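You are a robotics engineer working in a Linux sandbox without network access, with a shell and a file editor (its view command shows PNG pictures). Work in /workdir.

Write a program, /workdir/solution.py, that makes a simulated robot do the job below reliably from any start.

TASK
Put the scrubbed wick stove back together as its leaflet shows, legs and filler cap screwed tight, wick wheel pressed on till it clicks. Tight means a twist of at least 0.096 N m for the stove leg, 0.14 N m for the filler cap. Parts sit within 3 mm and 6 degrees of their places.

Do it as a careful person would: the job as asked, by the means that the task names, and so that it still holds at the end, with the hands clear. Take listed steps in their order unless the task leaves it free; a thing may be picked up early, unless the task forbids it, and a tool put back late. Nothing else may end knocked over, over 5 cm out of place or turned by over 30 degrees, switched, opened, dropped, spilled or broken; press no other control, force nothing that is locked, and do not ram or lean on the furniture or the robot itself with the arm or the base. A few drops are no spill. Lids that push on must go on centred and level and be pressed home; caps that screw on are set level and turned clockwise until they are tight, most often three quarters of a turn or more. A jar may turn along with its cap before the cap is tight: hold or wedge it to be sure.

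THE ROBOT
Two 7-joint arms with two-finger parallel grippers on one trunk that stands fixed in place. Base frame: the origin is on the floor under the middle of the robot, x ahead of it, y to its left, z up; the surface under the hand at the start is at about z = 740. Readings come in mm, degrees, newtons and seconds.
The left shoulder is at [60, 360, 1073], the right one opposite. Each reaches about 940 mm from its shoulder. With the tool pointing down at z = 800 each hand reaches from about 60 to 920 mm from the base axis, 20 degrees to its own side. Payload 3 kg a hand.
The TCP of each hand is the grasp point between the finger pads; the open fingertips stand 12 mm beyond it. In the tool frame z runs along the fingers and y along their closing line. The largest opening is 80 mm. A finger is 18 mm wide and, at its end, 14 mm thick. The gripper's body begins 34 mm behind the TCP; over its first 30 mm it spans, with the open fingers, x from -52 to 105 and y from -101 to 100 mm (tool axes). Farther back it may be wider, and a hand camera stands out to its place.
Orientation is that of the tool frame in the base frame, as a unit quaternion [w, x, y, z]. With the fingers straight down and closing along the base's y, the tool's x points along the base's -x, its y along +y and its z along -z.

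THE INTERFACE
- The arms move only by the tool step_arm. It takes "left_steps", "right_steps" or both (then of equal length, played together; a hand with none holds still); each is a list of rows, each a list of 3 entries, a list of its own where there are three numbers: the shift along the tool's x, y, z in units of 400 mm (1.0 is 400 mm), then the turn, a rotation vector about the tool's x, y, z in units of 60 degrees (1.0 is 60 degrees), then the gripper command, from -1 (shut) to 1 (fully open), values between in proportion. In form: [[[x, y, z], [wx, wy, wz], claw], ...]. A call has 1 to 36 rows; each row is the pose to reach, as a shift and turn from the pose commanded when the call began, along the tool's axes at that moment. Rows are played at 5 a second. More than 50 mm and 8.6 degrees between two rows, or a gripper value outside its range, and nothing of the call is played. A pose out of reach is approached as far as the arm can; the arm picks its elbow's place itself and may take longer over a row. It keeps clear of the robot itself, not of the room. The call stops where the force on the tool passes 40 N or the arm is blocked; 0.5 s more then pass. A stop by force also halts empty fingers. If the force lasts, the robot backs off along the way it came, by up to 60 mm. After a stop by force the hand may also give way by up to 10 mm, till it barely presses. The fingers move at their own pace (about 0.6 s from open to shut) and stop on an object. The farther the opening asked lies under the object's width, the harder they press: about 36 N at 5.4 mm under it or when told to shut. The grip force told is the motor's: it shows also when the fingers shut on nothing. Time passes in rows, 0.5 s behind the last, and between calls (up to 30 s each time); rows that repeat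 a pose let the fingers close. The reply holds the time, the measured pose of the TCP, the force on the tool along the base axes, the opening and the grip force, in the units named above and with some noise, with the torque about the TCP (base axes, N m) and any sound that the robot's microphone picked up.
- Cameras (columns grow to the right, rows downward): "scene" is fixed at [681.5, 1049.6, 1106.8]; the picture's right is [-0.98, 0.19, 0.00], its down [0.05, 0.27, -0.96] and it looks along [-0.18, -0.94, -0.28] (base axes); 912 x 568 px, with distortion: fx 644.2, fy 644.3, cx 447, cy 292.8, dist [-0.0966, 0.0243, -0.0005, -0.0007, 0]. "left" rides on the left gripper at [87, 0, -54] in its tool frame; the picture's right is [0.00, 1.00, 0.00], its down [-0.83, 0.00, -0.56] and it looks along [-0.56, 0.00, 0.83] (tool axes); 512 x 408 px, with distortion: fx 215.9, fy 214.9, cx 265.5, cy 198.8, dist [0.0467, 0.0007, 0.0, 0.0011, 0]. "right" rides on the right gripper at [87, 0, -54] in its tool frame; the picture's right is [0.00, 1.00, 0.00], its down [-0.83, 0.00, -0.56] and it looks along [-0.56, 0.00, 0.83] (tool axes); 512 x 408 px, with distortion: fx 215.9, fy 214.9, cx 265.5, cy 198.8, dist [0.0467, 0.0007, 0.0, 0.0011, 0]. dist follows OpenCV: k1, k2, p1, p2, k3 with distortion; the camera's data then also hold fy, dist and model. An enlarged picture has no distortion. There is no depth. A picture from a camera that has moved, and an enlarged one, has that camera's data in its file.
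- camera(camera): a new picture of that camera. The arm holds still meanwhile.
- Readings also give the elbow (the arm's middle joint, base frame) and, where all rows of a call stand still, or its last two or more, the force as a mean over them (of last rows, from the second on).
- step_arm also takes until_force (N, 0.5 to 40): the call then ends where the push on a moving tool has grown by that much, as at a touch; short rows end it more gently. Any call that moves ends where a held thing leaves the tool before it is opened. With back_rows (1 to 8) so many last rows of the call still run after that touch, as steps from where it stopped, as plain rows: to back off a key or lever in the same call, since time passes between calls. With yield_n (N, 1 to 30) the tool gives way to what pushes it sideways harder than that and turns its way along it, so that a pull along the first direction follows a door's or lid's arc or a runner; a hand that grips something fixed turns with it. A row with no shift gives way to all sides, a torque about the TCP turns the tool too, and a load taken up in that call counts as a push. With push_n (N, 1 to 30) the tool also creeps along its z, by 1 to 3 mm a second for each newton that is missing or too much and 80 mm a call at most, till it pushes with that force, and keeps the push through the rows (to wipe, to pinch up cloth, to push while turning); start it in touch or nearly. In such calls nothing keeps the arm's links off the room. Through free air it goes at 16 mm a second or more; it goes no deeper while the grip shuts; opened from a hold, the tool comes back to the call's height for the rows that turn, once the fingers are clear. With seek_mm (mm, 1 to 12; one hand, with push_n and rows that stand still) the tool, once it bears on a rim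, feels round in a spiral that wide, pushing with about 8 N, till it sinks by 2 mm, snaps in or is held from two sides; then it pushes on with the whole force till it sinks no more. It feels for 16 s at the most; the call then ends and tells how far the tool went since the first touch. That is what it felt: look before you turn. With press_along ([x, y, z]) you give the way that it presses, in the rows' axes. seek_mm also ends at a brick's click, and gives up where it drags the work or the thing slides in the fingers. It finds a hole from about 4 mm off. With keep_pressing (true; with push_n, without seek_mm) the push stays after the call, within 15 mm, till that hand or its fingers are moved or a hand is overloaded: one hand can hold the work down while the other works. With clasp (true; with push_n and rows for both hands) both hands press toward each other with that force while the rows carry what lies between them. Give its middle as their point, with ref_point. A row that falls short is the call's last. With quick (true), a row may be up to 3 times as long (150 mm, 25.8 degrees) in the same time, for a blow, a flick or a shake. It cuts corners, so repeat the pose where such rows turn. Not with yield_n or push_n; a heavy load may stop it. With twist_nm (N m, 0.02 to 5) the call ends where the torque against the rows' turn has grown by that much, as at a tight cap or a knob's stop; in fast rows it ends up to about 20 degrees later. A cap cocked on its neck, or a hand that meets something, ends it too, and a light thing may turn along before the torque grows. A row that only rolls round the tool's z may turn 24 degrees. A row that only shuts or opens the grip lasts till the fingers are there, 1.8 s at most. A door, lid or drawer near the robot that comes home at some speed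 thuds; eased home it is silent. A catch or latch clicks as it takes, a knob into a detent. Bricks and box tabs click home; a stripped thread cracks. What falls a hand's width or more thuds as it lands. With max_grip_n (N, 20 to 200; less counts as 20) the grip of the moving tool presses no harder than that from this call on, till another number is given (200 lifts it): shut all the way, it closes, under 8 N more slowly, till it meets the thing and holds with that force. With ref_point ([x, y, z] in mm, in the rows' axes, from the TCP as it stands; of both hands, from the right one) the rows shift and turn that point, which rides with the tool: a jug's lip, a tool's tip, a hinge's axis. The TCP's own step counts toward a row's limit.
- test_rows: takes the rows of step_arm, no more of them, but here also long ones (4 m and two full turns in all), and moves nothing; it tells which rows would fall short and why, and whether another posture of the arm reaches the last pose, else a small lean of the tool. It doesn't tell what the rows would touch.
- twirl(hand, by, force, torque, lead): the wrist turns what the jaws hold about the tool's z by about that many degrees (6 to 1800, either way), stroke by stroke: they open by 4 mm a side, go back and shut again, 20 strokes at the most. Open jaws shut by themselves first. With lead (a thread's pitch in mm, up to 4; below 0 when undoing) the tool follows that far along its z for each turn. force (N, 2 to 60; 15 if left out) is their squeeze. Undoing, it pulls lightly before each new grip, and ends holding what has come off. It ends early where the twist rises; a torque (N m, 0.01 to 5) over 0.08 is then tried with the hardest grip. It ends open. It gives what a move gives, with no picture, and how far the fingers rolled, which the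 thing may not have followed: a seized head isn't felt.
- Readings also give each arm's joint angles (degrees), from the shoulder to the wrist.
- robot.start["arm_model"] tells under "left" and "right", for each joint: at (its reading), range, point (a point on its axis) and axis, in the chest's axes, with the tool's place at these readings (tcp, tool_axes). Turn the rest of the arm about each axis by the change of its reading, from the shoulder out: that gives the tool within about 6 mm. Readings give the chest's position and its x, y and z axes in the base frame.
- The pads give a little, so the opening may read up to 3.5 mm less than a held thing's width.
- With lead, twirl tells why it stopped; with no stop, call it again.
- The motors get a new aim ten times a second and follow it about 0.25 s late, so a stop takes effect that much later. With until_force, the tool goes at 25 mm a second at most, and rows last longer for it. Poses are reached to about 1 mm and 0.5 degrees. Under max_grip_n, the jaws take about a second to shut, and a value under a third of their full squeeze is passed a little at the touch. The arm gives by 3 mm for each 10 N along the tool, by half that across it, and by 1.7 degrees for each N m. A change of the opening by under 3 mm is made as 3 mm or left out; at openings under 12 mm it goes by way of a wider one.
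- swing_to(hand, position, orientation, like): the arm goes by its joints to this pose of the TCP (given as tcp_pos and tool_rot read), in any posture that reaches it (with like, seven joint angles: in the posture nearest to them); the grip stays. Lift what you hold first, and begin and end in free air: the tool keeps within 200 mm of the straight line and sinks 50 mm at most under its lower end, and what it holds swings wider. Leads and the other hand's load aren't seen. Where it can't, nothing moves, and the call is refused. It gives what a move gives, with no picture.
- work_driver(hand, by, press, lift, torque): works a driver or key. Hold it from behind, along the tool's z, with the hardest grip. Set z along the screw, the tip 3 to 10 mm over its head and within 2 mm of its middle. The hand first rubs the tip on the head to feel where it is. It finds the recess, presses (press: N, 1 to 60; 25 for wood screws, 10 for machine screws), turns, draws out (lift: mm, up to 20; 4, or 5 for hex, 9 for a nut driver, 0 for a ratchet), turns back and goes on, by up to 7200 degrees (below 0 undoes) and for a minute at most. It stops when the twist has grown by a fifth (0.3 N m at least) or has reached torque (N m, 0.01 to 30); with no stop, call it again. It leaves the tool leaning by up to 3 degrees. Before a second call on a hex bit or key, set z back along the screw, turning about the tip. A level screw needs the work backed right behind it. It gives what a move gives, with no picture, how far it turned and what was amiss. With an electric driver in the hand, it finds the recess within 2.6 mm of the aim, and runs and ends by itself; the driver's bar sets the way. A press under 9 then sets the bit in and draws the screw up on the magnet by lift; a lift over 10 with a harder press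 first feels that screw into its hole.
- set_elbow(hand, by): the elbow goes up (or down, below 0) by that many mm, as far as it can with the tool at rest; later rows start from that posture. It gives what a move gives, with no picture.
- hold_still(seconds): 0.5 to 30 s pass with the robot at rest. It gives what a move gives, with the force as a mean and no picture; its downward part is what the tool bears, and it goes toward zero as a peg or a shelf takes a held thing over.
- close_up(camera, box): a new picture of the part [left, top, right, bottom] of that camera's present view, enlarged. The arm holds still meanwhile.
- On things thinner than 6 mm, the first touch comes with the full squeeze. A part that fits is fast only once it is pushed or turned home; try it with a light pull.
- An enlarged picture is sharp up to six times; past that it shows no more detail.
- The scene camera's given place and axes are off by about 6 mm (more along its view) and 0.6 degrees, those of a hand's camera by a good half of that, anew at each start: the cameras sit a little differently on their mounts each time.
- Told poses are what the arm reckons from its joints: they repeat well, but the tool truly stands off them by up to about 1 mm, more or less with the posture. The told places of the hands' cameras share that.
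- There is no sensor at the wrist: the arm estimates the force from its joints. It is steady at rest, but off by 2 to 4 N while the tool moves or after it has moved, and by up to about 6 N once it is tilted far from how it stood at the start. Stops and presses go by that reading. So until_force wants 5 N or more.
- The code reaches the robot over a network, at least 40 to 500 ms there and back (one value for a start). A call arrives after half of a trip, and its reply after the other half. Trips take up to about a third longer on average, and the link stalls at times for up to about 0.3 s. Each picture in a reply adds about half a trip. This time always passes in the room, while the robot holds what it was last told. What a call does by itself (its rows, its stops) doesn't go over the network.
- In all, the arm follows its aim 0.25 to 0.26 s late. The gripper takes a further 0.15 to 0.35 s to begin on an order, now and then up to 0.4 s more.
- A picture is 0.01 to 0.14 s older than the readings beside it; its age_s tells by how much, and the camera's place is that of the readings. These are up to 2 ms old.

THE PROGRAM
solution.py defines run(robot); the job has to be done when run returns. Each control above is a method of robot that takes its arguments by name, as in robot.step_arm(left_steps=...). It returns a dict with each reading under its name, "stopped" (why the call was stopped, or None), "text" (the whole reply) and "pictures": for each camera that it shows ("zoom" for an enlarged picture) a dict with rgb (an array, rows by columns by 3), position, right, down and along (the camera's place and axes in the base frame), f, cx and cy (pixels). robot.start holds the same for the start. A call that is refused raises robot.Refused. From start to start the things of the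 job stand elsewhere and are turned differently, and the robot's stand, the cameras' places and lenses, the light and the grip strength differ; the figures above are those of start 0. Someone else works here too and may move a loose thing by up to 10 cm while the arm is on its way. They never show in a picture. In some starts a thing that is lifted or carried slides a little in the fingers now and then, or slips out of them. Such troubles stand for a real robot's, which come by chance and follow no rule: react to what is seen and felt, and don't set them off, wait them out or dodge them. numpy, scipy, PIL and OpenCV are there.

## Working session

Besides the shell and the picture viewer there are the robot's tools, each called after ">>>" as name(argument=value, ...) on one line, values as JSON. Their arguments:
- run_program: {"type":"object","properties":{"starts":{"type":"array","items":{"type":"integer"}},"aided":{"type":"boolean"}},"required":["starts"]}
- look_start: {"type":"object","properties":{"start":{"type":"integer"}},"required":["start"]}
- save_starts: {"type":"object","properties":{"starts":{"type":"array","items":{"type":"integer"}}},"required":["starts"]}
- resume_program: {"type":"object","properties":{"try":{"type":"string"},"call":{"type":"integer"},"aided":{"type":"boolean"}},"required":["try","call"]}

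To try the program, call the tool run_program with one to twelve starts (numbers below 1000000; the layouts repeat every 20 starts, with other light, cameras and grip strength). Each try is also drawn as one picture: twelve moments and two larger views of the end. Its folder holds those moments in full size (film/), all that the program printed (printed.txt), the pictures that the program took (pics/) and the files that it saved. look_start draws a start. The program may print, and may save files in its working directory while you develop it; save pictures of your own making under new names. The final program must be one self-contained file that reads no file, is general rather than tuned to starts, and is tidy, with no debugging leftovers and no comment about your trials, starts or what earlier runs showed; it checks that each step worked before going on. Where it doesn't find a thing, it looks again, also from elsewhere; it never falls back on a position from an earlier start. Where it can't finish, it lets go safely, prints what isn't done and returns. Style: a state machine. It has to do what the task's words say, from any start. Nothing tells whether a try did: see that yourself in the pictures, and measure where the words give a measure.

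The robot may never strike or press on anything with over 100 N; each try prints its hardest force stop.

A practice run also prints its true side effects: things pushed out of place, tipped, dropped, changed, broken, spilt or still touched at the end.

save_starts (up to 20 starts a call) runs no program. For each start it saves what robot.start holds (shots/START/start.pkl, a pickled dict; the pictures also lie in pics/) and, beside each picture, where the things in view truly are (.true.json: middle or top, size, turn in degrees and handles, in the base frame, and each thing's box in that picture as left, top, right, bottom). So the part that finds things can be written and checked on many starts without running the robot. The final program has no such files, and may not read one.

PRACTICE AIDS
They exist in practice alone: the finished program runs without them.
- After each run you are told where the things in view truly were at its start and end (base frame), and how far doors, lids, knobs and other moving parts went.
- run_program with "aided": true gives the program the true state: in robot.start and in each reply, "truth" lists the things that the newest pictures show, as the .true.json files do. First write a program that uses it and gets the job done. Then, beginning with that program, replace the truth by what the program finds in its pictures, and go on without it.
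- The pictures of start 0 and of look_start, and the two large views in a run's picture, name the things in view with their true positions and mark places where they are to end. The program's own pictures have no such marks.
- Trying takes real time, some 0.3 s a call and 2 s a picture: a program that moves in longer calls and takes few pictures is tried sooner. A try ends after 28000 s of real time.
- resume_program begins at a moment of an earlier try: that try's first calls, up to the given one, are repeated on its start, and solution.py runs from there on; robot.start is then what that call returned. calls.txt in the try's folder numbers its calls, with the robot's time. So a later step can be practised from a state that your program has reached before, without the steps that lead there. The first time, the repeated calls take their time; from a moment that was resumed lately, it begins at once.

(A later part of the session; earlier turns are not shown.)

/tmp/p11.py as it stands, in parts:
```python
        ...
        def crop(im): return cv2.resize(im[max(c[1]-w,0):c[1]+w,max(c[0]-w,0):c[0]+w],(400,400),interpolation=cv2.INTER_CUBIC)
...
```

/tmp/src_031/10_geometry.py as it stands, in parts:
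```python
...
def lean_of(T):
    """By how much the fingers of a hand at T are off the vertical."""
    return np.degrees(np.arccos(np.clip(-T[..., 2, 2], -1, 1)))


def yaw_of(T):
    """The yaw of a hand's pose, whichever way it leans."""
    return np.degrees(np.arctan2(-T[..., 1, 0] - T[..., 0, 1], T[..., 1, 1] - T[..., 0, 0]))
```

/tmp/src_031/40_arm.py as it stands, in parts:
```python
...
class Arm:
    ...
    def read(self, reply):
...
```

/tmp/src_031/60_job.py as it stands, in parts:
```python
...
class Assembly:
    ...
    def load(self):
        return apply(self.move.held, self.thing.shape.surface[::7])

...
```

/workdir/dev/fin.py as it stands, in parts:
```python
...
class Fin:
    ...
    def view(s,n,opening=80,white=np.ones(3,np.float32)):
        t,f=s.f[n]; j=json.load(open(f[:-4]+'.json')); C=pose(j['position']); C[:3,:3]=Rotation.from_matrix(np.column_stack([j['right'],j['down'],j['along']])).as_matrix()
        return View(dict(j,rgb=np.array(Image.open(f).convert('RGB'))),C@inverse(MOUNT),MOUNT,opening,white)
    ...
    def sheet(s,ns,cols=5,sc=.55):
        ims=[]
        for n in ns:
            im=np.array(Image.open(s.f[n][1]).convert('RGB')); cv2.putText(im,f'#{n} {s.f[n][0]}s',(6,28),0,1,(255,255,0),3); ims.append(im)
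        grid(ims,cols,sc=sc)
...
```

>>> run_program(starts=[700,702,703,704,707,710,711,714,715,719])

```text
start 700: the program ran to its end; ended at 1600 s after 642 calls; force stops 0; side effects: none; picture: runs/031_start700/film.png
truly, at the start (base frame, mm): brass wick holder middle [534.0, 316.0, 770.0], turned -107.0 degrees; brass wick holder middle [570.0, 298.0, 770.0], turned 176.0 degrees; brass wick holder middle [510.0, 492.0, 760.0], turned -1.0 degrees; brass wick holder middle [458.0, 196.0, 770.0], turned 116.0 degrees; brass wick holder middle [426.0, 372.0, 760.0], turned 0.0 degrees; brass wick holder middle [519.0, 230.0, 770.0], turned -107.0 degrees; wick trough middle [525.0, -155.0, 762.0], turned -90.0 degrees; narrow flame sleeve middle [643.0, 227.0, 785.0], turned -118.0 degrees; wide flame sleeve middle [760.0, 154.0, 786.0], turned -113.0 degrees; chimney jacket middle [756.0, 5.0, 798.0], turned 93.0 degrees; flame spreader middle [495.0, -280.0, 762.0], turned -90.0 degrees; stove top plate middle [725.0, 421.0, 757.0], turned 89.0 degrees; pot stand middle [736.0, -364.0, 766.0], turned -4.0 degrees; fuel strainer middle [571.0, -273.0, 761.0], turned -128.0 degrees; stove leg middle [495.0, 350.0, 823.0], turned -90.0 degrees; stove leg middle [495.0, 400.0, 823.0], turned -90.0 degrees
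truly, at the end (base frame, mm): brass wick holder middle [554.0, 82.0, 822.0], turned -120.0 degrees; brass wick holder middle [554.0, 8.0, 822.0], turned 175.0 degrees; brass wick holder middle [522.0, 63.0, 822.0], turned -32.0 degrees; brass wick holder middle [586.0, 27.0, 822.0], turned 120.0 degrees; brass wick holder middle [522.0, 27.0, 822.0], turned 0.0 degrees; brass wick holder middle [586.0, 64.0, 822.0], turned -105.0 degrees; wick trough middle [555.0, 45.0, 834.0], turned -90.0 degrees; narrow flame sleeve middle [556.0, 45.0, 861.0], turned -110.0 degrees; wide flame sleeve middle [555.0, 46.0, 862.0], turned -145.0 degrees; chimney jacket middle [556.0, 45.0, 874.0], turned 84.0 degrees; flame spreader middle [555.0, 44.0, 901.0], turned -92.0 degrees; stove top plate middle [555.0, 45.0, 945.0], turned 150.0 degrees; pot stand middle [555.0, 45.0, 956.0], turned -30.0 degrees; stove leg middle [509.0, -33.0, 875.0], turned -81.0 degrees; stove leg middle [644.0, 46.0, 875.0], turned -82.0 degrees; stove leg middle [508.0, 123.0, 875.0], turned -85.0 degrees
carry: stopped in row 19 (right hand): the arm was blocked (forearm on something outside); the commanded pose is now the measured one

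start 702: the program ran to its end; ended at 1627 s after 622 calls; force stops 0; side effects: none; picture: runs/031_start702/film.png
truly, at the start (base frame, mm): brass wick holder middle [417.0, 129.0, 770.0], turned 83.0 degrees; brass wick holder middle [446.0, 70.0, 770.0], turned 176.0 degrees; brass wick holder middle [365.0, 119.0, 746.0], turned -91.0 degrees; brass wick holder middle [501.0, 312.0, 770.0], turned -124.0 degrees; brass wick holder middle [394.0, 209.0, 770.0], turned -47.0 degrees; brass wick holder middle [379.0, 37.0, 760.0], turned -141.0 degrees; wick trough middle [475.0, -255.0, 762.0], turned -90.0 degrees; narrow flame sleeve middle [744.0, -85.0, 785.0], turned 25.0 degrees; wide flame sleeve middle [723.0, 88.0, 786.0], turned 77.0 degrees; chimney jacket middle [675.0, -200.0, 798.0], turned -90.0 degrees; flame spreader middle [400.0, -438.0, 762.0], turned 149.0 degrees; stove top plate middle [639.0, 284.0, 757.0], turned -179.0 degrees; pot stand middle [672.0, -434.0, 766.0], turned -9.0 degrees; fuel strainer middle [429.0, -508.0, 751.0], turned -73.0 degrees; stove leg middle [445.0, 250.0, 823.0], turned -90.0 degrees; stove leg middle [445.0, 300.0, 823.0], turned -90.0 degrees
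truly, at the end (base frame, mm): brass wick holder middle [471.0, -74.0, 822.0], turned 80.0 degrees; brass wick holder middle [534.0, -36.0, 822.0], turned 178.0 degrees; brass wick holder middle [535.0, -73.0, 822.0], turned -54.0 degrees; brass wick holder middle [502.0, -18.0, 822.0], turned -122.0 degrees; brass wick holder middle [470.0, -37.0, 822.0], turned -48.0 degrees; brass wick holder middle [503.0, -92.0, 822.0], turned -136.0 degrees; wick trough middle [502.0, -55.0, 834.0], turned -149.0 degrees; narrow flame sleeve middle [501.0, -54.0, 861.0], turned -4.0 degrees; wide flame sleeve middle [502.0, -55.0, 862.0], turned -12.0 degrees; chimney jacket middle [502.0, -54.0, 874.0], turned -90.0 degrees; flame spreader middle [502.0, -54.0, 901.0], turned 167.0 degrees; stove top plate middle [502.0, -55.0, 945.0], turned 152.0 degrees; pot stand middle [503.0, -54.0, 956.0], turned -28.0 degrees; stove leg middle [459.0, -134.0, 875.0], turned -82.0 degrees; stove leg middle [593.0, -53.0, 875.0], turned -87.0 degrees; stove leg middle [456.0, 22.0, 875.0], turned -78.0 degrees

start 703: the program ran to its end; ended at 2370 s after 836 calls; force stops 0; side effects: none; picture: runs/031_start703/film.png
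truly, at the start (base frame, mm): brass wick holder middle [373.0, 123.0, 770.0], turned 14.0 degrees; brass wick holder middle [317.0, 217.0, 746.0], turned 94.0 degrees; brass wick holder middle [365.0, 223.0, 770.0], turned -147.0 degrees; brass wick holder middle [353.0, 166.0, 770.0], turned 52.0 degrees; brass wick holder middle [326.0, 120.0, 760.0], turned 171.0 degrees; brass wick holder middle [358.0, 397.0, 760.0], turned 98.0 degrees; wick trough middle [362.0, -291.0, 762.0], turned 165.0 degrees; narrow flame sleeve middle [623.0, -52.0, 785.0], turned -144.0 degrees; wide flame sleeve middle [642.0, 84.0, 786.0], turned 174.0 degrees; chimney jacket middle [648.0, -220.0, 798.0], turned 70.0 degrees; flame spreader middle [416.0, -503.0, 760.0], turned 21.0 degrees; stove top plate middle [599.0, 265.0, 757.0], turned -90.0 degrees; pot stand middle [648.0, -467.0, 765.0], turned 45.0 degrees; fuel strainer middle [488.0, -504.0, 751.0], turned -94.0 degrees; stove leg middle [395.0, 250.0, 823.0], turned -90.0 degrees; stove leg middle [395.0, 300.0, 823.0], turned -90.0 degrees
truly, at the end (base frame, mm): brass wick holder middle [454.0, -93.0, 822.0], turned 14.0 degrees; brass wick holder middle [422.0, -37.0, 822.0], turned -127.0 degrees; brass wick holder middle [486.0, -37.0, 822.0], turned 51.0 degrees; brass wick holder middle [422.0, -75.0, 822.0], turned -31.0 degrees; wick trough middle [453.0, -56.0, 834.0], turned 150.0 degrees; narrow flame sleeve middle [453.0, -55.0, 861.0], turned -115.0 degrees; wide flame sleeve middle [454.0, -55.0, 862.0], turned 171.0 degrees; chimney jacket middle [454.0, -56.0, 874.0], turned 70.0 degrees; flame spreader middle [454.0, -54.0, 901.0], turned 42.0 degrees; stove top plate middle [454.0,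 -55.0, 945.0], turned -90.0 degrees; pot stand middle [454.0, -55.0, 956.0], turned 150.0 degrees; stove leg middle [409.0, -134.0, 875.0], turned -83.0 degrees; stove leg middle [544.0, -56.0, 875.0], turned -90.0 degrees; stove leg middle [409.0, 22.0, 875.0], turned -87.0 degrees; filler cap middle [371.0, -56.0, 820.0], turned -51.0 degrees; wick wheel middle [496.0, -128.0, 816.0], turned -134.0 degrees
pick: the wide sleeve has moved
carry: stopped in row 4 (left hand): the held thing left the tool; the commanded pose is now the measured one
carry: stopped in row 4 (left hand): the held thing left the tool; the commanded pose is now the measured one

start 704: the program ran to its end; ended at 1636 s after 674 calls; force stops 0; side effects: none; picture: runs/031_start704/film.png
truly, at the start (base frame, mm): brass wick holder middle [530.0, 187.0, 770.0], turned 39.0 degrees; brass wick holder middle [582.0, 188.0, 770.0], turned 168.0 degrees; brass wick holder middle [493.0, 210.0, 770.0], turned -90.0 degrees; brass wick holder middle [475.0, 95.0, 760.0], turned -142.0 degrees; brass wick holder middle [607.0, 114.0, 770.0], turned -136.0 degrees; brass wick holder middle [510.0, 240.0, 770.0], turned -138.0 degrees; wick trough middle [575.0, -255.0, 762.0], turned -90.0 degrees; narrow flame sleeve middle [768.0, -94.0, 785.0], turned 176.0 degrees; wide flame sleeve middle [793.0, 75.0, 786.0], turned 134.0 degrees; chimney jacket middle [775.0, -200.0, 798.0], turned -90.0 degrees; flame spreader middle [612.0, -378.0, 762.0], turned 156.0 degrees; stove top plate middle [754.0, 301.0, 757.0], turned -77.0 degrees; pot stand middle [799.0, -405.0, 766.0], turned -71.0 degrees; fuel strainer middle [480.0, -335.0, 751.0], turned -75.0 degrees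; stove leg middle [545.0, 250.0, 823.0], turned -90.0 degrees; stove leg middle [545.0, 300.0, 823.0], turned -90.0 degrees
truly, at the end (base frame, mm): brass wick holder middle [567.0, -76.0, 822.0], turned 43.0 degrees; brass wick holder middle [630.0, -37.0, 822.0], turned 165.0 degrees; brass wick holder middle [599.0, -94.0, 822.0], turned -115.0 degrees; brass wick holder middle [566.0, -39.0, 822.0], turned -159.0 degrees; brass wick holder middle [598.0, -20.0, 822.0], turned -138.0 degrees; brass wick holder middle [631.0, -75.0, 822.0], turned -55.0 degrees; wick trough middle [599.0, -56.0, 834.0], turned -148.0 degrees; narrow flame sleeve middle [599.0, -57.0, 861.0], turned 179.0 degrees; wide flame sleeve middle [599.0, -56.0, 862.0], turned 136.0 degrees; chimney jacket middle [599.0, -56.0, 874.0], turned -90.0 degrees; flame spreader middle [600.0, -57.0, 901.0], turned 157.0 degrees; stove top plate middle [598.0, -56.0, 945.0], turned -88.0 degrees; pot stand middle [599.0, -56.0, 956.0], turned -88.0 degrees; stove leg middle [555.0, -136.0, 875.0], turned -76.0 degrees; stove leg middle [688.0, -55.0, 875.0], turned -80.0 degrees; stove leg middle [551.0, 20.0, 875.0], turned -83.0 degrees
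carry: the top plate does not show in the hand
carry: the top plate does not show in the hand

start 707: the program ran to its end; ended at 2038 s after 805 calls; force stops 0; side effects: none; picture: runs/031_start707/film.png
truly, at the start (base frame, mm): brass wick holder middle [378.0, 177.0, 760.0], turned -127.0 degrees; brass wick holder middle [366.0, 148.0, 746.0], turned 88.0 degrees; brass wick holder middle [491.0, 282.0, 770.0], turned -39.0 degrees; brass wick holder middle [474.0, 339.0, 770.0], turned 164.0 degrees; brass wick holder middle [519.0, 221.0, 770.0], turned 8.0 degrees; brass wick holder middle [589.0, 75.0, 770.0], turned -77.0 degrees; wick trough middle [475.0, -255.0, 762.0], turned -90.0 degrees; narrow flame sleeve middle [698.0, -60.0, 785.0], turned -90.0 degrees; wide flame sleeve middle [704.0, 50.0, 786.0], turned 65.0 degrees; chimney jacket middle [731.0, -188.0, 798.0], turned 5.0 degrees; flame spreader middle [445.0, -380.0, 762.0], turned -90.0 degrees; stove top plate middle [627.0, 354.0, 757.0], turned 176.0 degrees; pot stand middle [716.0, -430.0, 766.0], turned -73.0 degrees; fuel strainer middle [587.0, -482.0, 761.0], turned 86.0 degrees; stove leg middle [445.0, 250.0, 823.0], turned -90.0 degrees; stove leg middle [445.0, 300.0, 823.0], turned -90.0 degrees
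truly, at the end (base frame, mm): brass wick holder middle [504.0, -92.0, 822.0], turned -127.0 degrees; brass wick holder middle [535.0, -36.0, 822.0], turned -139.0 degrees; brass wick holder middle [503.0, -18.0, 822.0], turned -40.0 degrees; brass wick holder middle [471.0, -37.0, 822.0], turned 164.0 degrees; brass wick holder middle [472.0, -74.0, 822.0], turned -2.0 degrees; brass wick holder middle [536.0, -73.0, 822.0], turned -77.0 degrees; wick trough middle [503.0, -56.0, 834.0], turned -149.0 degrees; narrow flame sleeve middle [503.0, -56.0, 861.0], turned -33.0 degrees; wide flame sleeve middle [503.0, -56.0, 862.0], turned 55.0 degrees; chimney jacket middle [504.0, -56.0, 874.0], turned 2.0 degrees; flame spreader middle [504.0, -55.0, 901.0], turned -96.0 degrees; stove top plate middle [504.0, -55.0, 945.0], turned 151.0 degrees; pot stand middle [504.0, -55.0, 956.0], turned -89.0 degrees; stove leg middle [460.0, -134.0, 875.0], turned -79.0 degrees; stove leg middle [594.0, -54.0, 875.0], turned -88.0 degrees; stove leg middle [457.0, 22.0, 875.0], turned -84.0 degrees
pick: the filler cap has moved
carry: stopped in row 9 (right hand): the held thing left the tool; the commanded pose is now the measured one

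start 710: the program ran to its end; ended at 1623 s after 661 calls; force stops 0; side effects: none; picture: runs/031_start710/film.png
truly, at the start (base frame, mm): brass wick holder middle [545.0, 505.0, 746.0], turned 0.0 degrees; brass wick holder middle [427.0, 317.0, 760.0], turned -110.0 degrees; brass wick holder middle [545.0, 299.0, 770.0], turned -96.0 degrees; brass wick holder middle [540.0, 328.0, 770.0], turned -47.0 degrees; brass wick holder middle [446.0, 195.0, 770.0], turned -33.0 degrees; brass wick holder middle [428.0, 427.0, 760.0], turned 65.0 degrees; wick trough middle [525.0, -155.0, 762.0], turned -90.0 degrees; narrow flame sleeve middle [789.0, 48.0, 785.0], turned 173.0 degrees; wide flame sleeve middle [728.0, 173.0, 786.0], turned -90.0 degrees; chimney jacket middle [725.0, -100.0, 798.0], turned -90.0 degrees; flame spreader middle [530.0, -300.0, 762.0], turned -87.0 degrees; stove top plate middle [702.0, 360.0, 757.0], turned 100.0 degrees; pot stand middle [788.0, -311.0, 766.0], turned 37.0 degrees; fuel strainer middle [456.0, -406.0, 751.0], turned 162.0 degrees; stove leg middle [495.0, 350.0, 823.0], turned -90.0 degrees; stove leg middle [495.0, 400.0, 823.0], turned -90.0 degrees
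truly, at the end (base frame, mm): brass wick holder middle [586.0, 63.0, 822.0], turned 175.0 degrees; brass wick holder middle [554.0, 8.0, 822.0], turned -105.0 degrees; brass wick holder middle [522.0, 26.0, 822.0], turned -79.0 degrees; brass wick holder middle [554.0, 81.0, 822.0], turned -45.0 degrees; brass wick holder middle [586.0, 26.0, 822.0], turned -27.0 degrees; brass wick holder middle [522.0, 63.0, 822.0], turned 66.0 degrees; wick trough middle [554.0, 44.0, 834.0], turned -29.0 degrees; narrow flame sleeve middle [554.0, 43.0, 861.0], turned -177.0 degrees; wide flame sleeve middle [554.0, 44.0, 862.0], turned -128.0 degrees; chimney jacket middle [554.0, 44.0, 874.0], turned -94.0 degrees; flame spreader middle [553.0, 44.0, 901.0], turned -88.0 degrees; stove top plate middle [554.0, 45.0, 945.0], turned 150.0 degrees; pot stand middle [554.0, 45.0, 956.0], turned 30.0 degrees; stove leg middle [509.0, -33.0, 875.0], turned -83.0 degrees; stove leg middle [644.0, 45.0, 875.0], turned -81.0 degrees; stove leg middle [509.0, 123.0, 875.0], turned -87.0 degrees
carry: stopped in row 5 (right hand): the held thing left the tool; the commanded pose is now the measured one

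start 711: the program ran to its end; ended at 1838 s after 707 calls; force stops 0; side effects: none; picture: runs/031_start711/film.png
truly, at the start (base frame, mm): brass wick holder middle [343.0, 332.0, 770.0], turned 155.0 degrees; brass wick holder middle [344.0, 240.0, 770.0], turned -59.0 degrees; brass wick holder middle [364.0, 202.0, 770.0], turned 31.0 degrees; brass wick holder middle [454.0, 195.0, 770.0], turned 54.0 degrees; brass wick holder middle [439.0, 271.0, 770.0], turned -50.0 degrees; brass wick holder middle [319.0, 147.0, 746.0], turned 91.0 degrees; wick trough middle [425.0, -205.0, 762.0], turned -90.0 degrees; narrow flame sleeve middle [612.0, -35.0, 785.0], turned -13.0 degrees; wide flame sleeve middle [691.0, 171.0, 786.0], turned -6.0 degrees; chimney jacket middle [571.0, -196.0, 798.0], turned 85.0 degrees; flame spreader middle [422.0, -327.0, 762.0], turned -62.0 degrees; stove top plate middle [579.0, 372.0, 757.0], turned 92.0 degrees; pot stand middle [582.0, -401.0, 766.0], turned 85.0 degrees; fuel strainer middle [350.0, -410.0, 761.0], turned -15.0 degrees; stove leg middle [395.0, 300.0, 823.0], turned -90.0 degrees; stove leg middle [395.0, 350.0, 823.0], turned -90.0 degrees
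truly, at the end (base frame, mm): brass wick holder middle [422.0, -25.0, 822.0], turned -97.0 degrees; brass wick holder middle [422.0, 13.0, 822.0], turned -56.0 degrees; brass wick holder middle [485.0, 13.0, 822.0], turned 35.0 degrees; brass wick holder middle [486.0, -24.0, 822.0], turned 54.0 degrees; brass wick holder middle [454.0, -43.0, 822.0], turned -40.0 degrees; brass wick holder middle [453.0, 31.0, 822.0], turned -123.0 degrees; wick trough middle [452.0, -6.0, 834.0], turned -90.0 degrees; narrow flame sleeve middle [453.0, -6.0, 861.0], turned -34.0 degrees; wide flame sleeve middle [452.0, -6.0, 862.0], turned -29.0 degrees; chimney jacket middle [453.0, -5.0, 874.0], turned 91.0 degrees; flame spreader middle [454.0, -5.0, 901.0], turned -53.0 degrees; stove top plate middle [454.0, -6.0, 945.0], turned 31.0 degrees; pot stand middle [454.0, -6.0, 956.0], turned 90.0 degrees; stove leg middle [409.0, -84.0, 875.0], turned -84.0 degrees; stove leg middle [544.0, -5.0, 875.0], turned -85.0 degrees; stove leg middle [408.0, 72.0, 875.0], turned -79.0 degrees

start 714: the program ran to its end; ended at 1607 s after 644 calls; force stops 0; side effects: none; picture: runs/031_start714/film.png
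truly, at the start (base frame, mm): brass wick holder middle [430.0, 164.0, 760.0], turned 21.0 degrees; brass wick holder middle [484.0, 317.0, 770.0], turned 7.0 degrees; brass wick holder middle [578.0, 240.0, 770.0], turned -119.0 degrees; brass wick holder middle [569.0, 210.0, 770.0], turned -32.0 degrees; brass wick holder middle [526.0, 491.0, 760.0], turned -25.0 degrees; brass wick holder middle [533.0, 393.0, 770.0], turned -76.0 degrees; wick trough middle [525.0, -155.0, 762.0], turned -90.0 degrees; narrow flame sleeve middle [796.0, 72.0, 785.0], turned -132.0 degrees; wide flame sleeve middle [728.0, 173.0, 786.0], turned -90.0 degrees; chimney jacket middle [725.0, -100.0, 798.0], turned -90.0 degrees; flame spreader middle [447.0, -284.0, 762.0], turned 119.0 degrees; stove top plate middle [720.0, 436.0, 757.0], turned 129.0 degrees; pot stand middle [693.0, -329.0, 766.0], turned 94.0 degrees; fuel strainer middle [447.0, -384.0, 761.0], turned 58.0 degrees; stove leg middle [495.0, 350.0, 823.0], turned -90.0 degrees; stove leg middle [495.0, 400.0, 823.0], turned -90.0 degrees
truly, at the end (base frame, mm): brass wick holder middle [586.0, 27.0, 822.0], turned 23.0 degrees; brass wick holder middle [521.0, 63.0, 822.0], turned 9.0 degrees; brass wick holder middle [553.0, 8.0, 822.0], turned -122.0 degrees; brass wick holder middle [585.0, 64.0, 822.0], turned -33.0 degrees; brass wick holder middle [522.0, 26.0, 822.0], turned -57.0 degrees; brass wick holder middle [553.0, 82.0, 822.0], turned -49.0 degrees; wick trough middle [554.0, 45.0, 834.0], turned -150.0 degrees; narrow flame sleeve middle [555.0, 45.0, 861.0], turned -127.0 degrees; wide flame sleeve middle [554.0, 45.0, 862.0], turned -87.0 degrees; chimney jacket middle [553.0, 45.0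, 874.0], turned -91.0 degrees; flame spreader middle [554.0, 45.0, 901.0], turned 119.0 degrees; stove top plate middle [553.0, 45.0, 945.0], turned 150.0 degrees; pot stand middle [554.0, 45.0, 956.0], turned 91.0 degrees; stove leg middle [509.0, -33.0, 875.0], turned -101.0 degrees; stove leg middle [643.0, 46.0, 875.0], turned -80.0 degrees; stove leg middle [508.0, 123.0, 875.0], turned -83.0 degrees

start 715: the program ran to its end; ended at 1694 s after 690 calls; force stops 0; side effects: none; picture: runs/031_start715/film.png
truly, at the start (base frame, mm): brass wick holder middle [497.0, 180.0, 770.0], turned 166.0 degrees; brass wick holder middle [458.0, 71.0, 770.0], turned 139.0 degrees; brass wick holder middle [352.0, 216.0, 770.0], turned -56.0 degrees; brass wick holder middle [539.0, 125.0, 770.0], turned 74.0 degrees; brass wick holder middle [365.0, 358.0, 770.0], turned -11.0 degrees; brass wick holder middle [425.0, 344.0, 770.0], turned 164.0 degrees; wick trough middle [478.0, -301.0, 762.0], turned 10.0 degrees; narrow flame sleeve middle [617.0, -75.0, 785.0], turned -40.0 degrees; wide flame sleeve middle [637.0, 92.0, 786.0], turned 93.0 degrees; chimney jacket middle [625.0, -200.0, 798.0], turned -90.0 degrees; flame spreader middle [324.0, -382.0, 758.0], turned 89.0 degrees; stove top plate middle [665.0, 319.0, 757.0], turned -155.0 degrees; pot stand middle [667.0, -441.0, 766.0], turned 176.0 degrees; fuel strainer middle [489.0, -406.0, 761.0], turned -98.0 degrees; stove leg middle [395.0, 250.0, 823.0], turned -90.0 degrees; stove leg middle [395.0, 300.0, 823.0], turned -90.0 degrees
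truly, at the end (base frame, mm): brass wick holder middle [485.0, -37.0, 822.0], turned 166.0 degrees; brass wick holder middle [485.0, -74.0, 822.0], turned 136.0 degrees; brass wick holder middle [453.0, -19.0, 822.0], turned 34.0 degrees; brass wick holder middle [453.0, -93.0, 822.0], turned 74.0 degrees; brass wick holder middle [421.0, -75.0, 822.0], turned 128.0 degrees; wick trough middle [453.0, -56.0, 834.0], turned 30.0 degrees; narrow flame sleeve middle [453.0, -56.0, 861.0], turned -80.0 degrees; wide flame sleeve middle [453.0, -55.0, 862.0], turned 94.0 degrees; chimney jacket middle [453.0, -55.0, 874.0], turned -94.0 degrees; flame spreader middle [454.0, -55.0, 901.0], turned 78.0 degrees; stove top plate middle [453.0, -55.0, 945.0], turned 150.0 degrees; pot stand middle [453.0, -55.0, 956.0], turned -90.0 degrees; stove leg middle [543.0, -56.0, 875.0], turned -91.0 degrees; stove leg middle [408.0, 22.0, 875.0], turned -86.0 degrees; stove leg middle [408.0, -134.0, 875.0], turned -74.0 degrees; filler cap middle [370.0, -56.0, 820.0], turned -60.0 degrees

start 719: the program ran to its end; ended at 1903 s after 746 calls; force stops 0; side effects: none; picture: runs/031_start719/film.png
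truly, at the start (base frame, mm): brass wick holder middle [359.0, 231.0, 770.0], turned 174.0 degrees; brass wick holder middle [333.0, 98.0, 760.0], turned -55.0 degrees; brass wick holder middle [359.0, 259.0, 770.0], turned 10.0 degrees; brass wick holder middle [317.0, 382.0, 746.0], turned -89.0 degrees; brass wick holder middle [444.0, 261.0, 770.0], turned -45.0 degrees; brass wick holder middle [496.0, 115.0, 770.0], turned 96.0 degrees; wick trough middle [425.0, -255.0, 762.0], turned -90.0 degrees; narrow flame sleeve middle [697.0, -54.0, 785.0], turned -139.0 degrees; wide flame sleeve middle [628.0, 73.0, 786.0], turned -90.0 degrees; chimney jacket middle [651.0, -201.0, 798.0], turned -157.0 degrees; flame spreader middle [363.0, -392.0, 762.0], turned 67.0 degrees; stove top plate middle [636.0, 340.0, 757.0], turned -68.0 degrees; pot stand middle [661.0, -457.0, 765.0], turned -116.0 degrees; fuel strainer middle [406.0, -505.0, 751.0], turned 157.0 degrees; stove leg middle [395.0, 250.0, 823.0], turned -90.0 degrees; stove leg middle [395.0, 300.0, 823.0], turned -90.0 degrees
truly, at the end (base frame, mm): brass wick holder middle [486.0, -36.0, 822.0], turned -124.0 degrees; brass wick holder middle [454.0, -91.0, 822.0], turned -56.0 degrees; brass wick holder middle [422.0, -36.0, 822.0], turned 81.0 degrees; brass wick holder middle [454.0, -18.0, 822.0], turned -165.0 degrees; brass wick holder middle [423.0, -73.0, 822.0], turned -47.0 degrees; brass wick holder middle [486.0, -73.0, 822.0], turned 96.0 degrees; wick trough middle [455.0, -54.0, 834.0], turned -90.0 degrees; narrow flame sleeve middle [455.0, -54.0, 861.0], turned -131.0 degrees; wide flame sleeve middle [455.0, -54.0, 862.0], turned -90.0 degrees; chimney jacket middle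 [455.0, -54.0, 874.0], turned -159.0 degrees; flame spreader middle [455.0, -55.0, 901.0], turned 86.0 degrees; stove top plate middle [455.0, -54.0, 945.0], turned -90.0 degrees; pot stand middle [455.0, -54.0, 956.0], turned -90.0 degrees; stove leg middle [409.0, -133.0, 875.0], turned -88.0 degrees; stove leg middle [544.0, -54.0, 875.0], turned -84.0 degrees; stove leg middle [409.0, 23.0, 875.0], turned -81.0 degrees
```

```bash
cd /workdir; md5sum solution.py /tmp/solution_031.py runs/031_start7*/solution.py | cut -c1-60; for r in runs/031_start7*; do echo "== $r"; cat $r/printed.txt; done; grep -n -i "trial\|debug\|start [0-9]\|TODO\b\|run 0" solution.py | grep -v "self.todo" | head; python - <<'E'
import glob
from PIL import Image, ImageDraw
fs=sorted(glob.glob('runs/031_start7*/film.png'))
for name,part in (('a',fs[:5]),('b',fs[5:])):
    W=Image.new('RGB',(1280,400*5))
    for k,f in enumerate(part):
        im=Image.open(f).convert('RGB').crop((0,600,1280,1000)); ImageDraw.Draw(im).text((6,6),f.split('/')[1],fill=(255,0,0)); W.paste(im,(0,400*k))
    W.save(f'/tmp/ends_{name}.png')
E
ls runs/031_start700/film
```

```text
18117939fb2d40d312f8b3740924e84f  solution.py
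18117939fb2d40d312f8b3740924e84f  /tmp/solution_031.py
18117939fb2d40d312f8b3740924e84f  runs/031_start700/solution
18117939fb2d40d312f8b3740924e84f  runs/031_start702/solution
18117939fb2d40d312f8b3740924e84f  runs/031_start703/solution
18117939fb2d40d312f8b3740924e84f  runs/031_start704/solution
18117939fb2d40d312f8b3740924e84f  runs/031_start707/solution
18117939fb2d40d312f8b3740924e84f  runs/031_start710/solution
18117939fb2d40d312f8b3740924e84f  runs/031_start711/solution
18117939fb2d40d312f8b3740924e84f  runs/031_start714/solution
18117939fb2d40d312f8b3740924e84f  runs/031_start715/solution
18117939fb2d40d312f8b3740924e84f  runs/031_start719/solution
== runs/031_start700
carry: stopped in row 19 (right hand): the arm was blocked (forearm on something outside); the commanded pose is now the measured one
== runs/031_start702
== runs/031_start703
pick: the wide sleeve has moved
carry: stopped in row 4 (left hand): the held thing left the tool; the commanded pose is now the measured one
carry: stopped in row 4 (left hand): the held thing left the tool; the commanded pose is now the measured one
== runs/031_start704
carry: the top plate does not show in the hand
carry: the top plate does not show in the hand
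== runs/031_start707
pick: the filler cap has moved
carry: stopped in row 9 (right hand): the held thing left the tool; the commanded pose is now the measured one
== runs/031_start710
carry: stopped in row 5 (right hand): the held thing left the tool; the commanded pose is now the measured one
== runs/031_start711
== runs/031_start714
== runs/031_start715
== runs/031_start719
00_0s.png
01_44s.png
02_85s.png
03_148s.png
04_221s.png
05_312s.png
06_491s.png
07_680s.png
08_969s.png
09_1212s.png
10_1415s.png
11_1600s.png
```

View /tmp/ends_a.png

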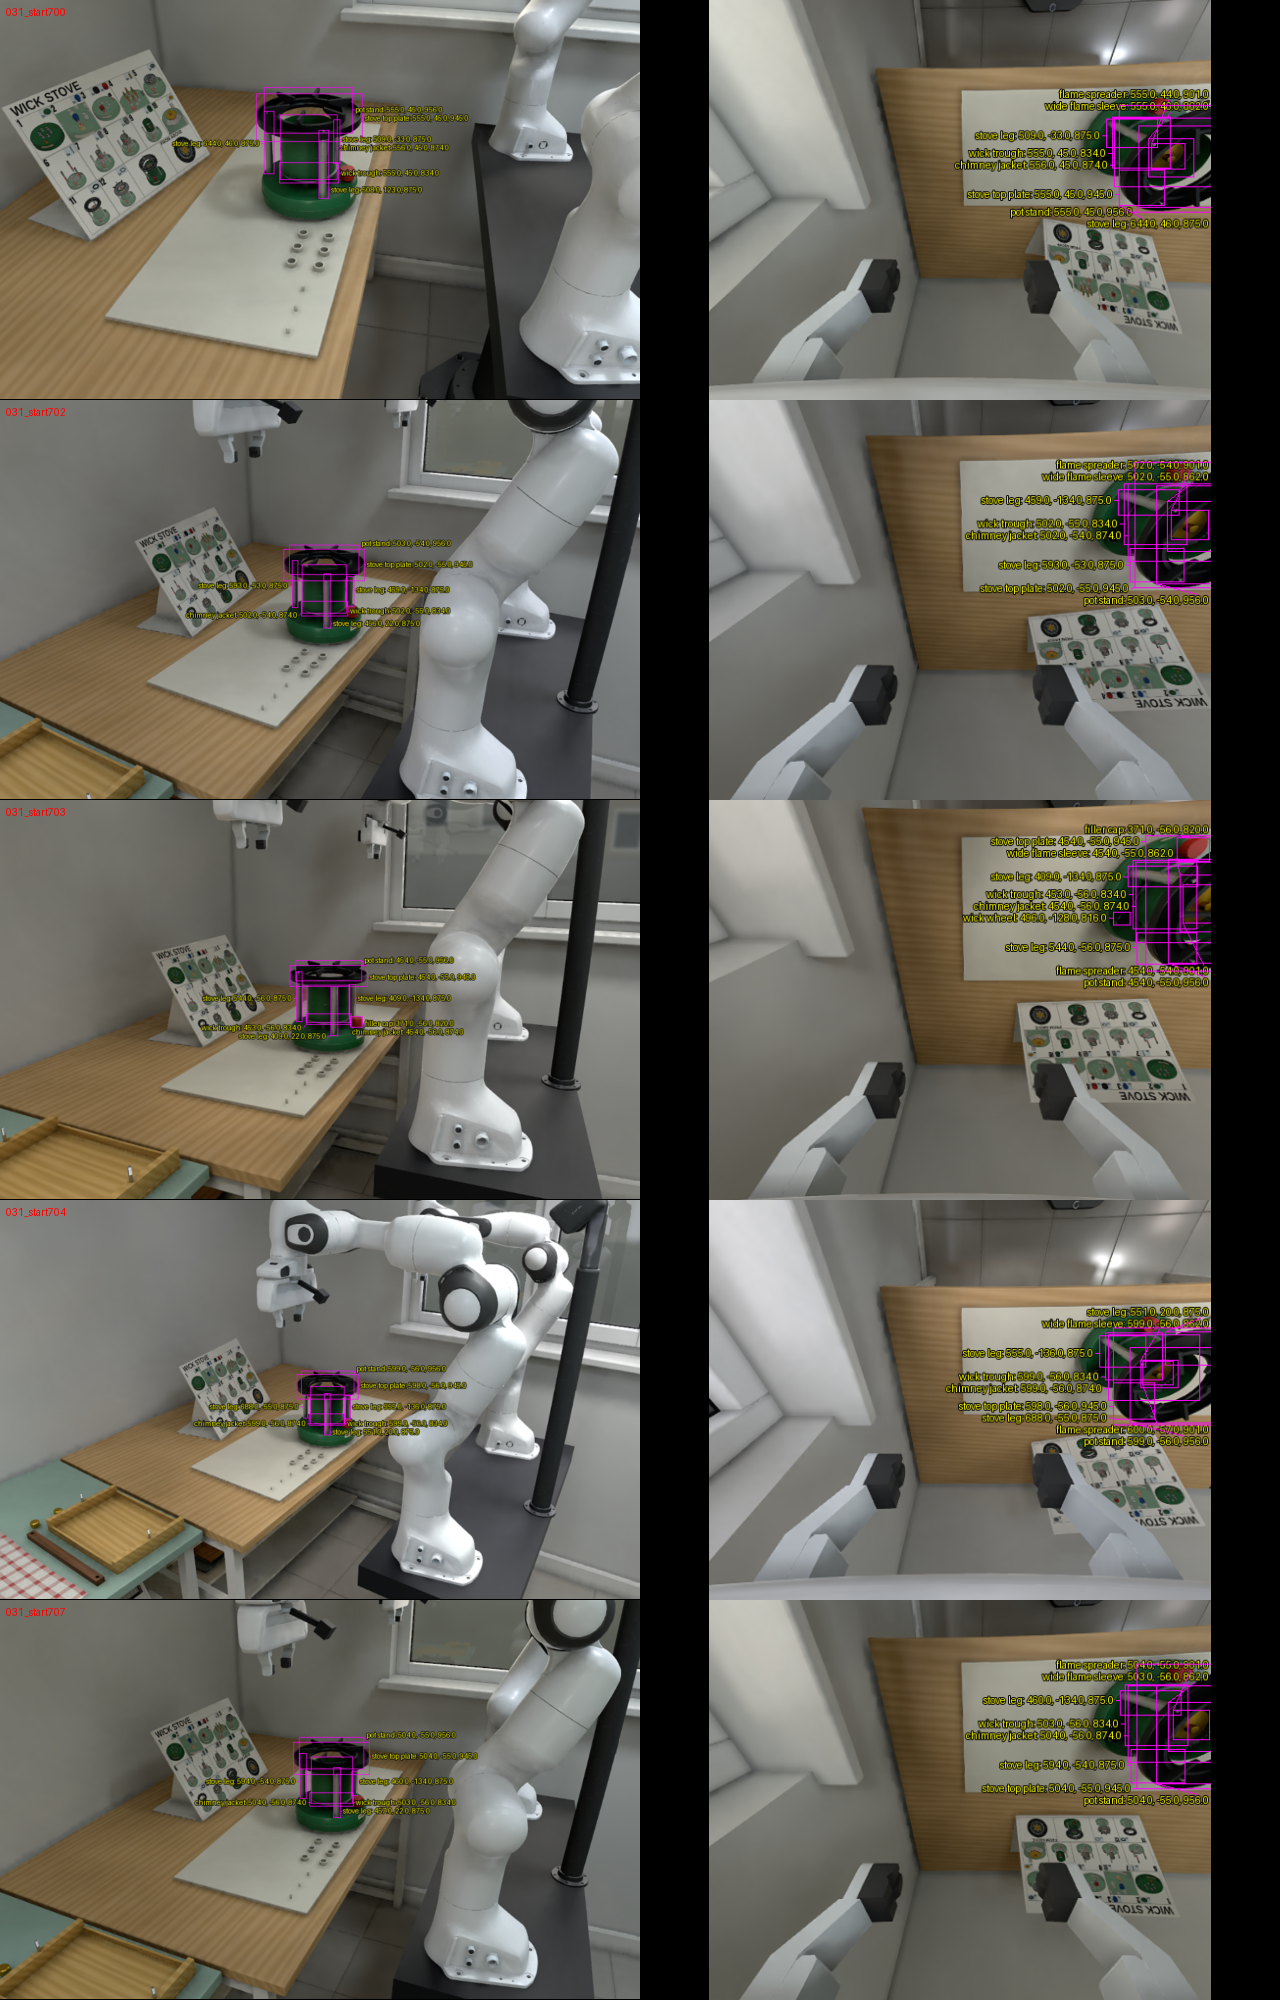

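View /tmp/ends_b.png

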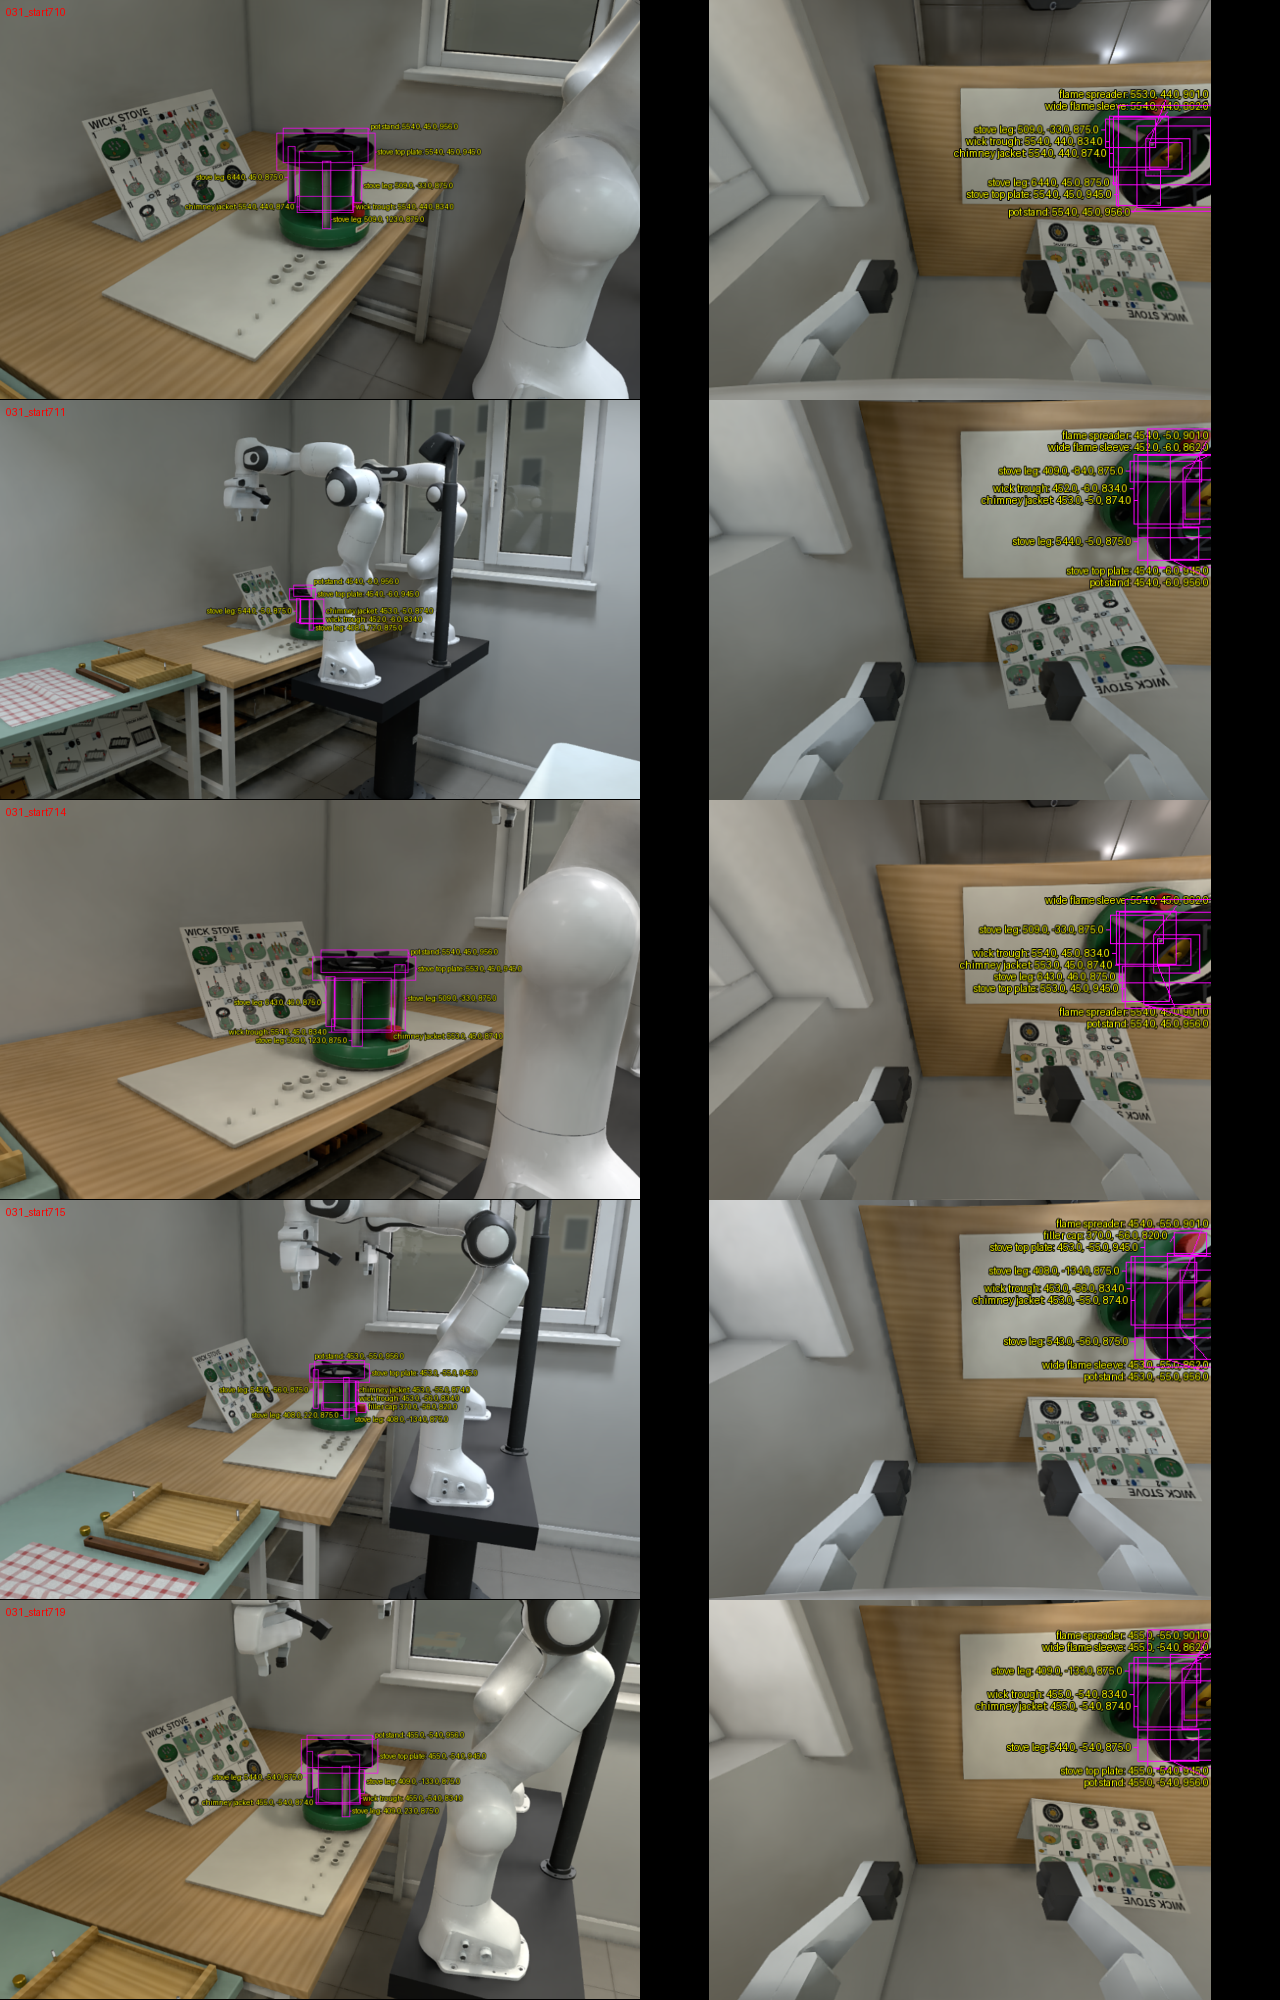

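```bash
cd /workdir; python - <<'E'
exec(open('/workdir/dev/fin.py').read())
def surveys(F):
    ns=sorted(F.f); out=[]
    foc={n:json.load(open(F.f[n][1][:-4]+'.json')) for n in ns}
    f0=foc[ns[0]]; wide=[n for n in ns if abs(foc[n]['f']-f0['f'])<0.01*f0['f'] and abs(foc[n]['cy']-f0['cy'])<3]
    return [n for k,n in enumerate(wide) if k==0 or n-wide[k-1]>12]
for run in ('031_start700','031_start704'):
    F=Fin(run); s=surveys(F); print(run,'surveys begin at',[(n,F.f[n][0]) for n in s])
F=Fin('031_start700'); ns=sorted(F.f)
for n in ns:
    if 70<n<200: v=F.view(n); print(n,F.f[n][0],v.tool[:3,3].round(),round(yaw_of(v.tool)),round(lean_of(v.tool)),end=' | ')
F.sheet([n for n in ns if 70<n<200][:36],6,.42)
E
cp /tmp/m.png /tmp/m700.png; python - <<'E'
exec(open('/workdir/dev/fin.py').read())
F=Fin('031_start704'); ns=sorted(F.f)[-24:]; print()
for n in ns: v=F.view(n); print(n,F.f[n][0],v.tool[:3,3].round(),round(yaw_of(v.tool)),end=' | ')
F.sheet(ns,6,.42)
E
cp /tmp/m.png /tmp/m704.png
```

```text
031_start700 surveys begin at [(3, '6.7'), (42, '52.0')]
031_start704 surveys begin at [(3, '5.3'), (42, '50.0'), (587, '1468.4')]
72 122.3 [ 547. -275.  939.] 0 12 | 74 127.7 [ 593. -287.  939.] 140 12 | 78 140.3 [ 571. -273.  800.] 29 0 | 86 153.2 [473.  45. 855.] 30 0 | 89 155.6 [472.  45. 845.] 30 1 | 95 164.7 [473.  41. 937.] 40 12 | 97 170.1 [475.  49. 939.] -180 12 | 100 180.4 [389. 253. 947.] 0 12 | 102 184.6 [443. 353. 946.] -100 5 | 111 208.3 [417. 250. 793.] 3 29 | 120 227.7 [416. 250. 780.] 3 29 | 123 230.7 [415. 249. 760.] 3 29 | 129 240.0 [391. 247. 949.] 0 12 | 132 245.6 [445. 151. 947.] 100 5 | 137 268.4 [418. 251. 793.] -178 46 | 146 287.3 [598. -31. 844.] 100 45 | 149 290.1 [597. -30. 835.] 100 44 | 156 306.5 [602. -29. 938.] 100 12 | 159 313.2 [592. -29.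 937.] -40 12 | 161 317.3 [ 562. -353.  939.] -40 12 | 163 322.7 [ 592. -391.  940.] 100 12 | 167 332.8 [ 584. -366.  802.] 42 0 | 175 346.7 [473.  46. 861.] 39 1 | 178 349.1 [474.  46. 852.] 40 1 | 184 417.7 [496.  14. 935.] 120 5 | 186 421.3 [474.  41. 941.] 40 12 | 189 429.5 [431. 199. 947.] 0 12 | 191 434.9 [481. 214. 948.] -140 12 | 195 449.5 [459. 198. 817.] -13 0 | 
595 1477.0 [ 706.  252. 1090.] 0 | 597 1479.4 [ 706.   63. 1089.] 0 | 599 1481.3 [ 643.  -69. 1090.] 0 | 603 1491.4 [ 566.  -55. 1084.] 0 | 605 1493.6 [ 586. -224. 1084.] 0 | 607 1495.8 [ 566. -394. 1084.] 0 | 609 1497.8 [ 596. -514. 1084.] 1 | 611 1500.1 [ 707. -364. 1085.] 0 | 613 1502.4 [ 706. -175. 1084.] 0 | 615 1504.5 [ 688.   -5. 1085.] 0 | 618 1526.7 [724. 298. 949.] 0 | 621 1533.3 [782. 321. 949.] -140 | 625 1546.4 [685. 257. 793.] -59 | 633 1560.5 [523. -88. 976.] -68 | 636 1563.0 [522. -88. 966.] -68 | 642 1572.1 [ 555.   18. 1118.] -60 | 644 1575.7 [ 624.  -36. 1135.] -140 | 647 1585.8 [ 700. -404.  948.] 0 | 649 1589.3 [ 794. -437.  952.] 80 | 653 1599.0 [ 734. -391.  810.] 79 | 661 1613.6 [541. -24. 994.] 61 | 664 1617.7 [541. -25. 977.] 62 | 670 1626.5 [ 590.  -72. 1103.] 60 | 672 1630.0 [ 541.  -37. 1092.] -20 | 
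```

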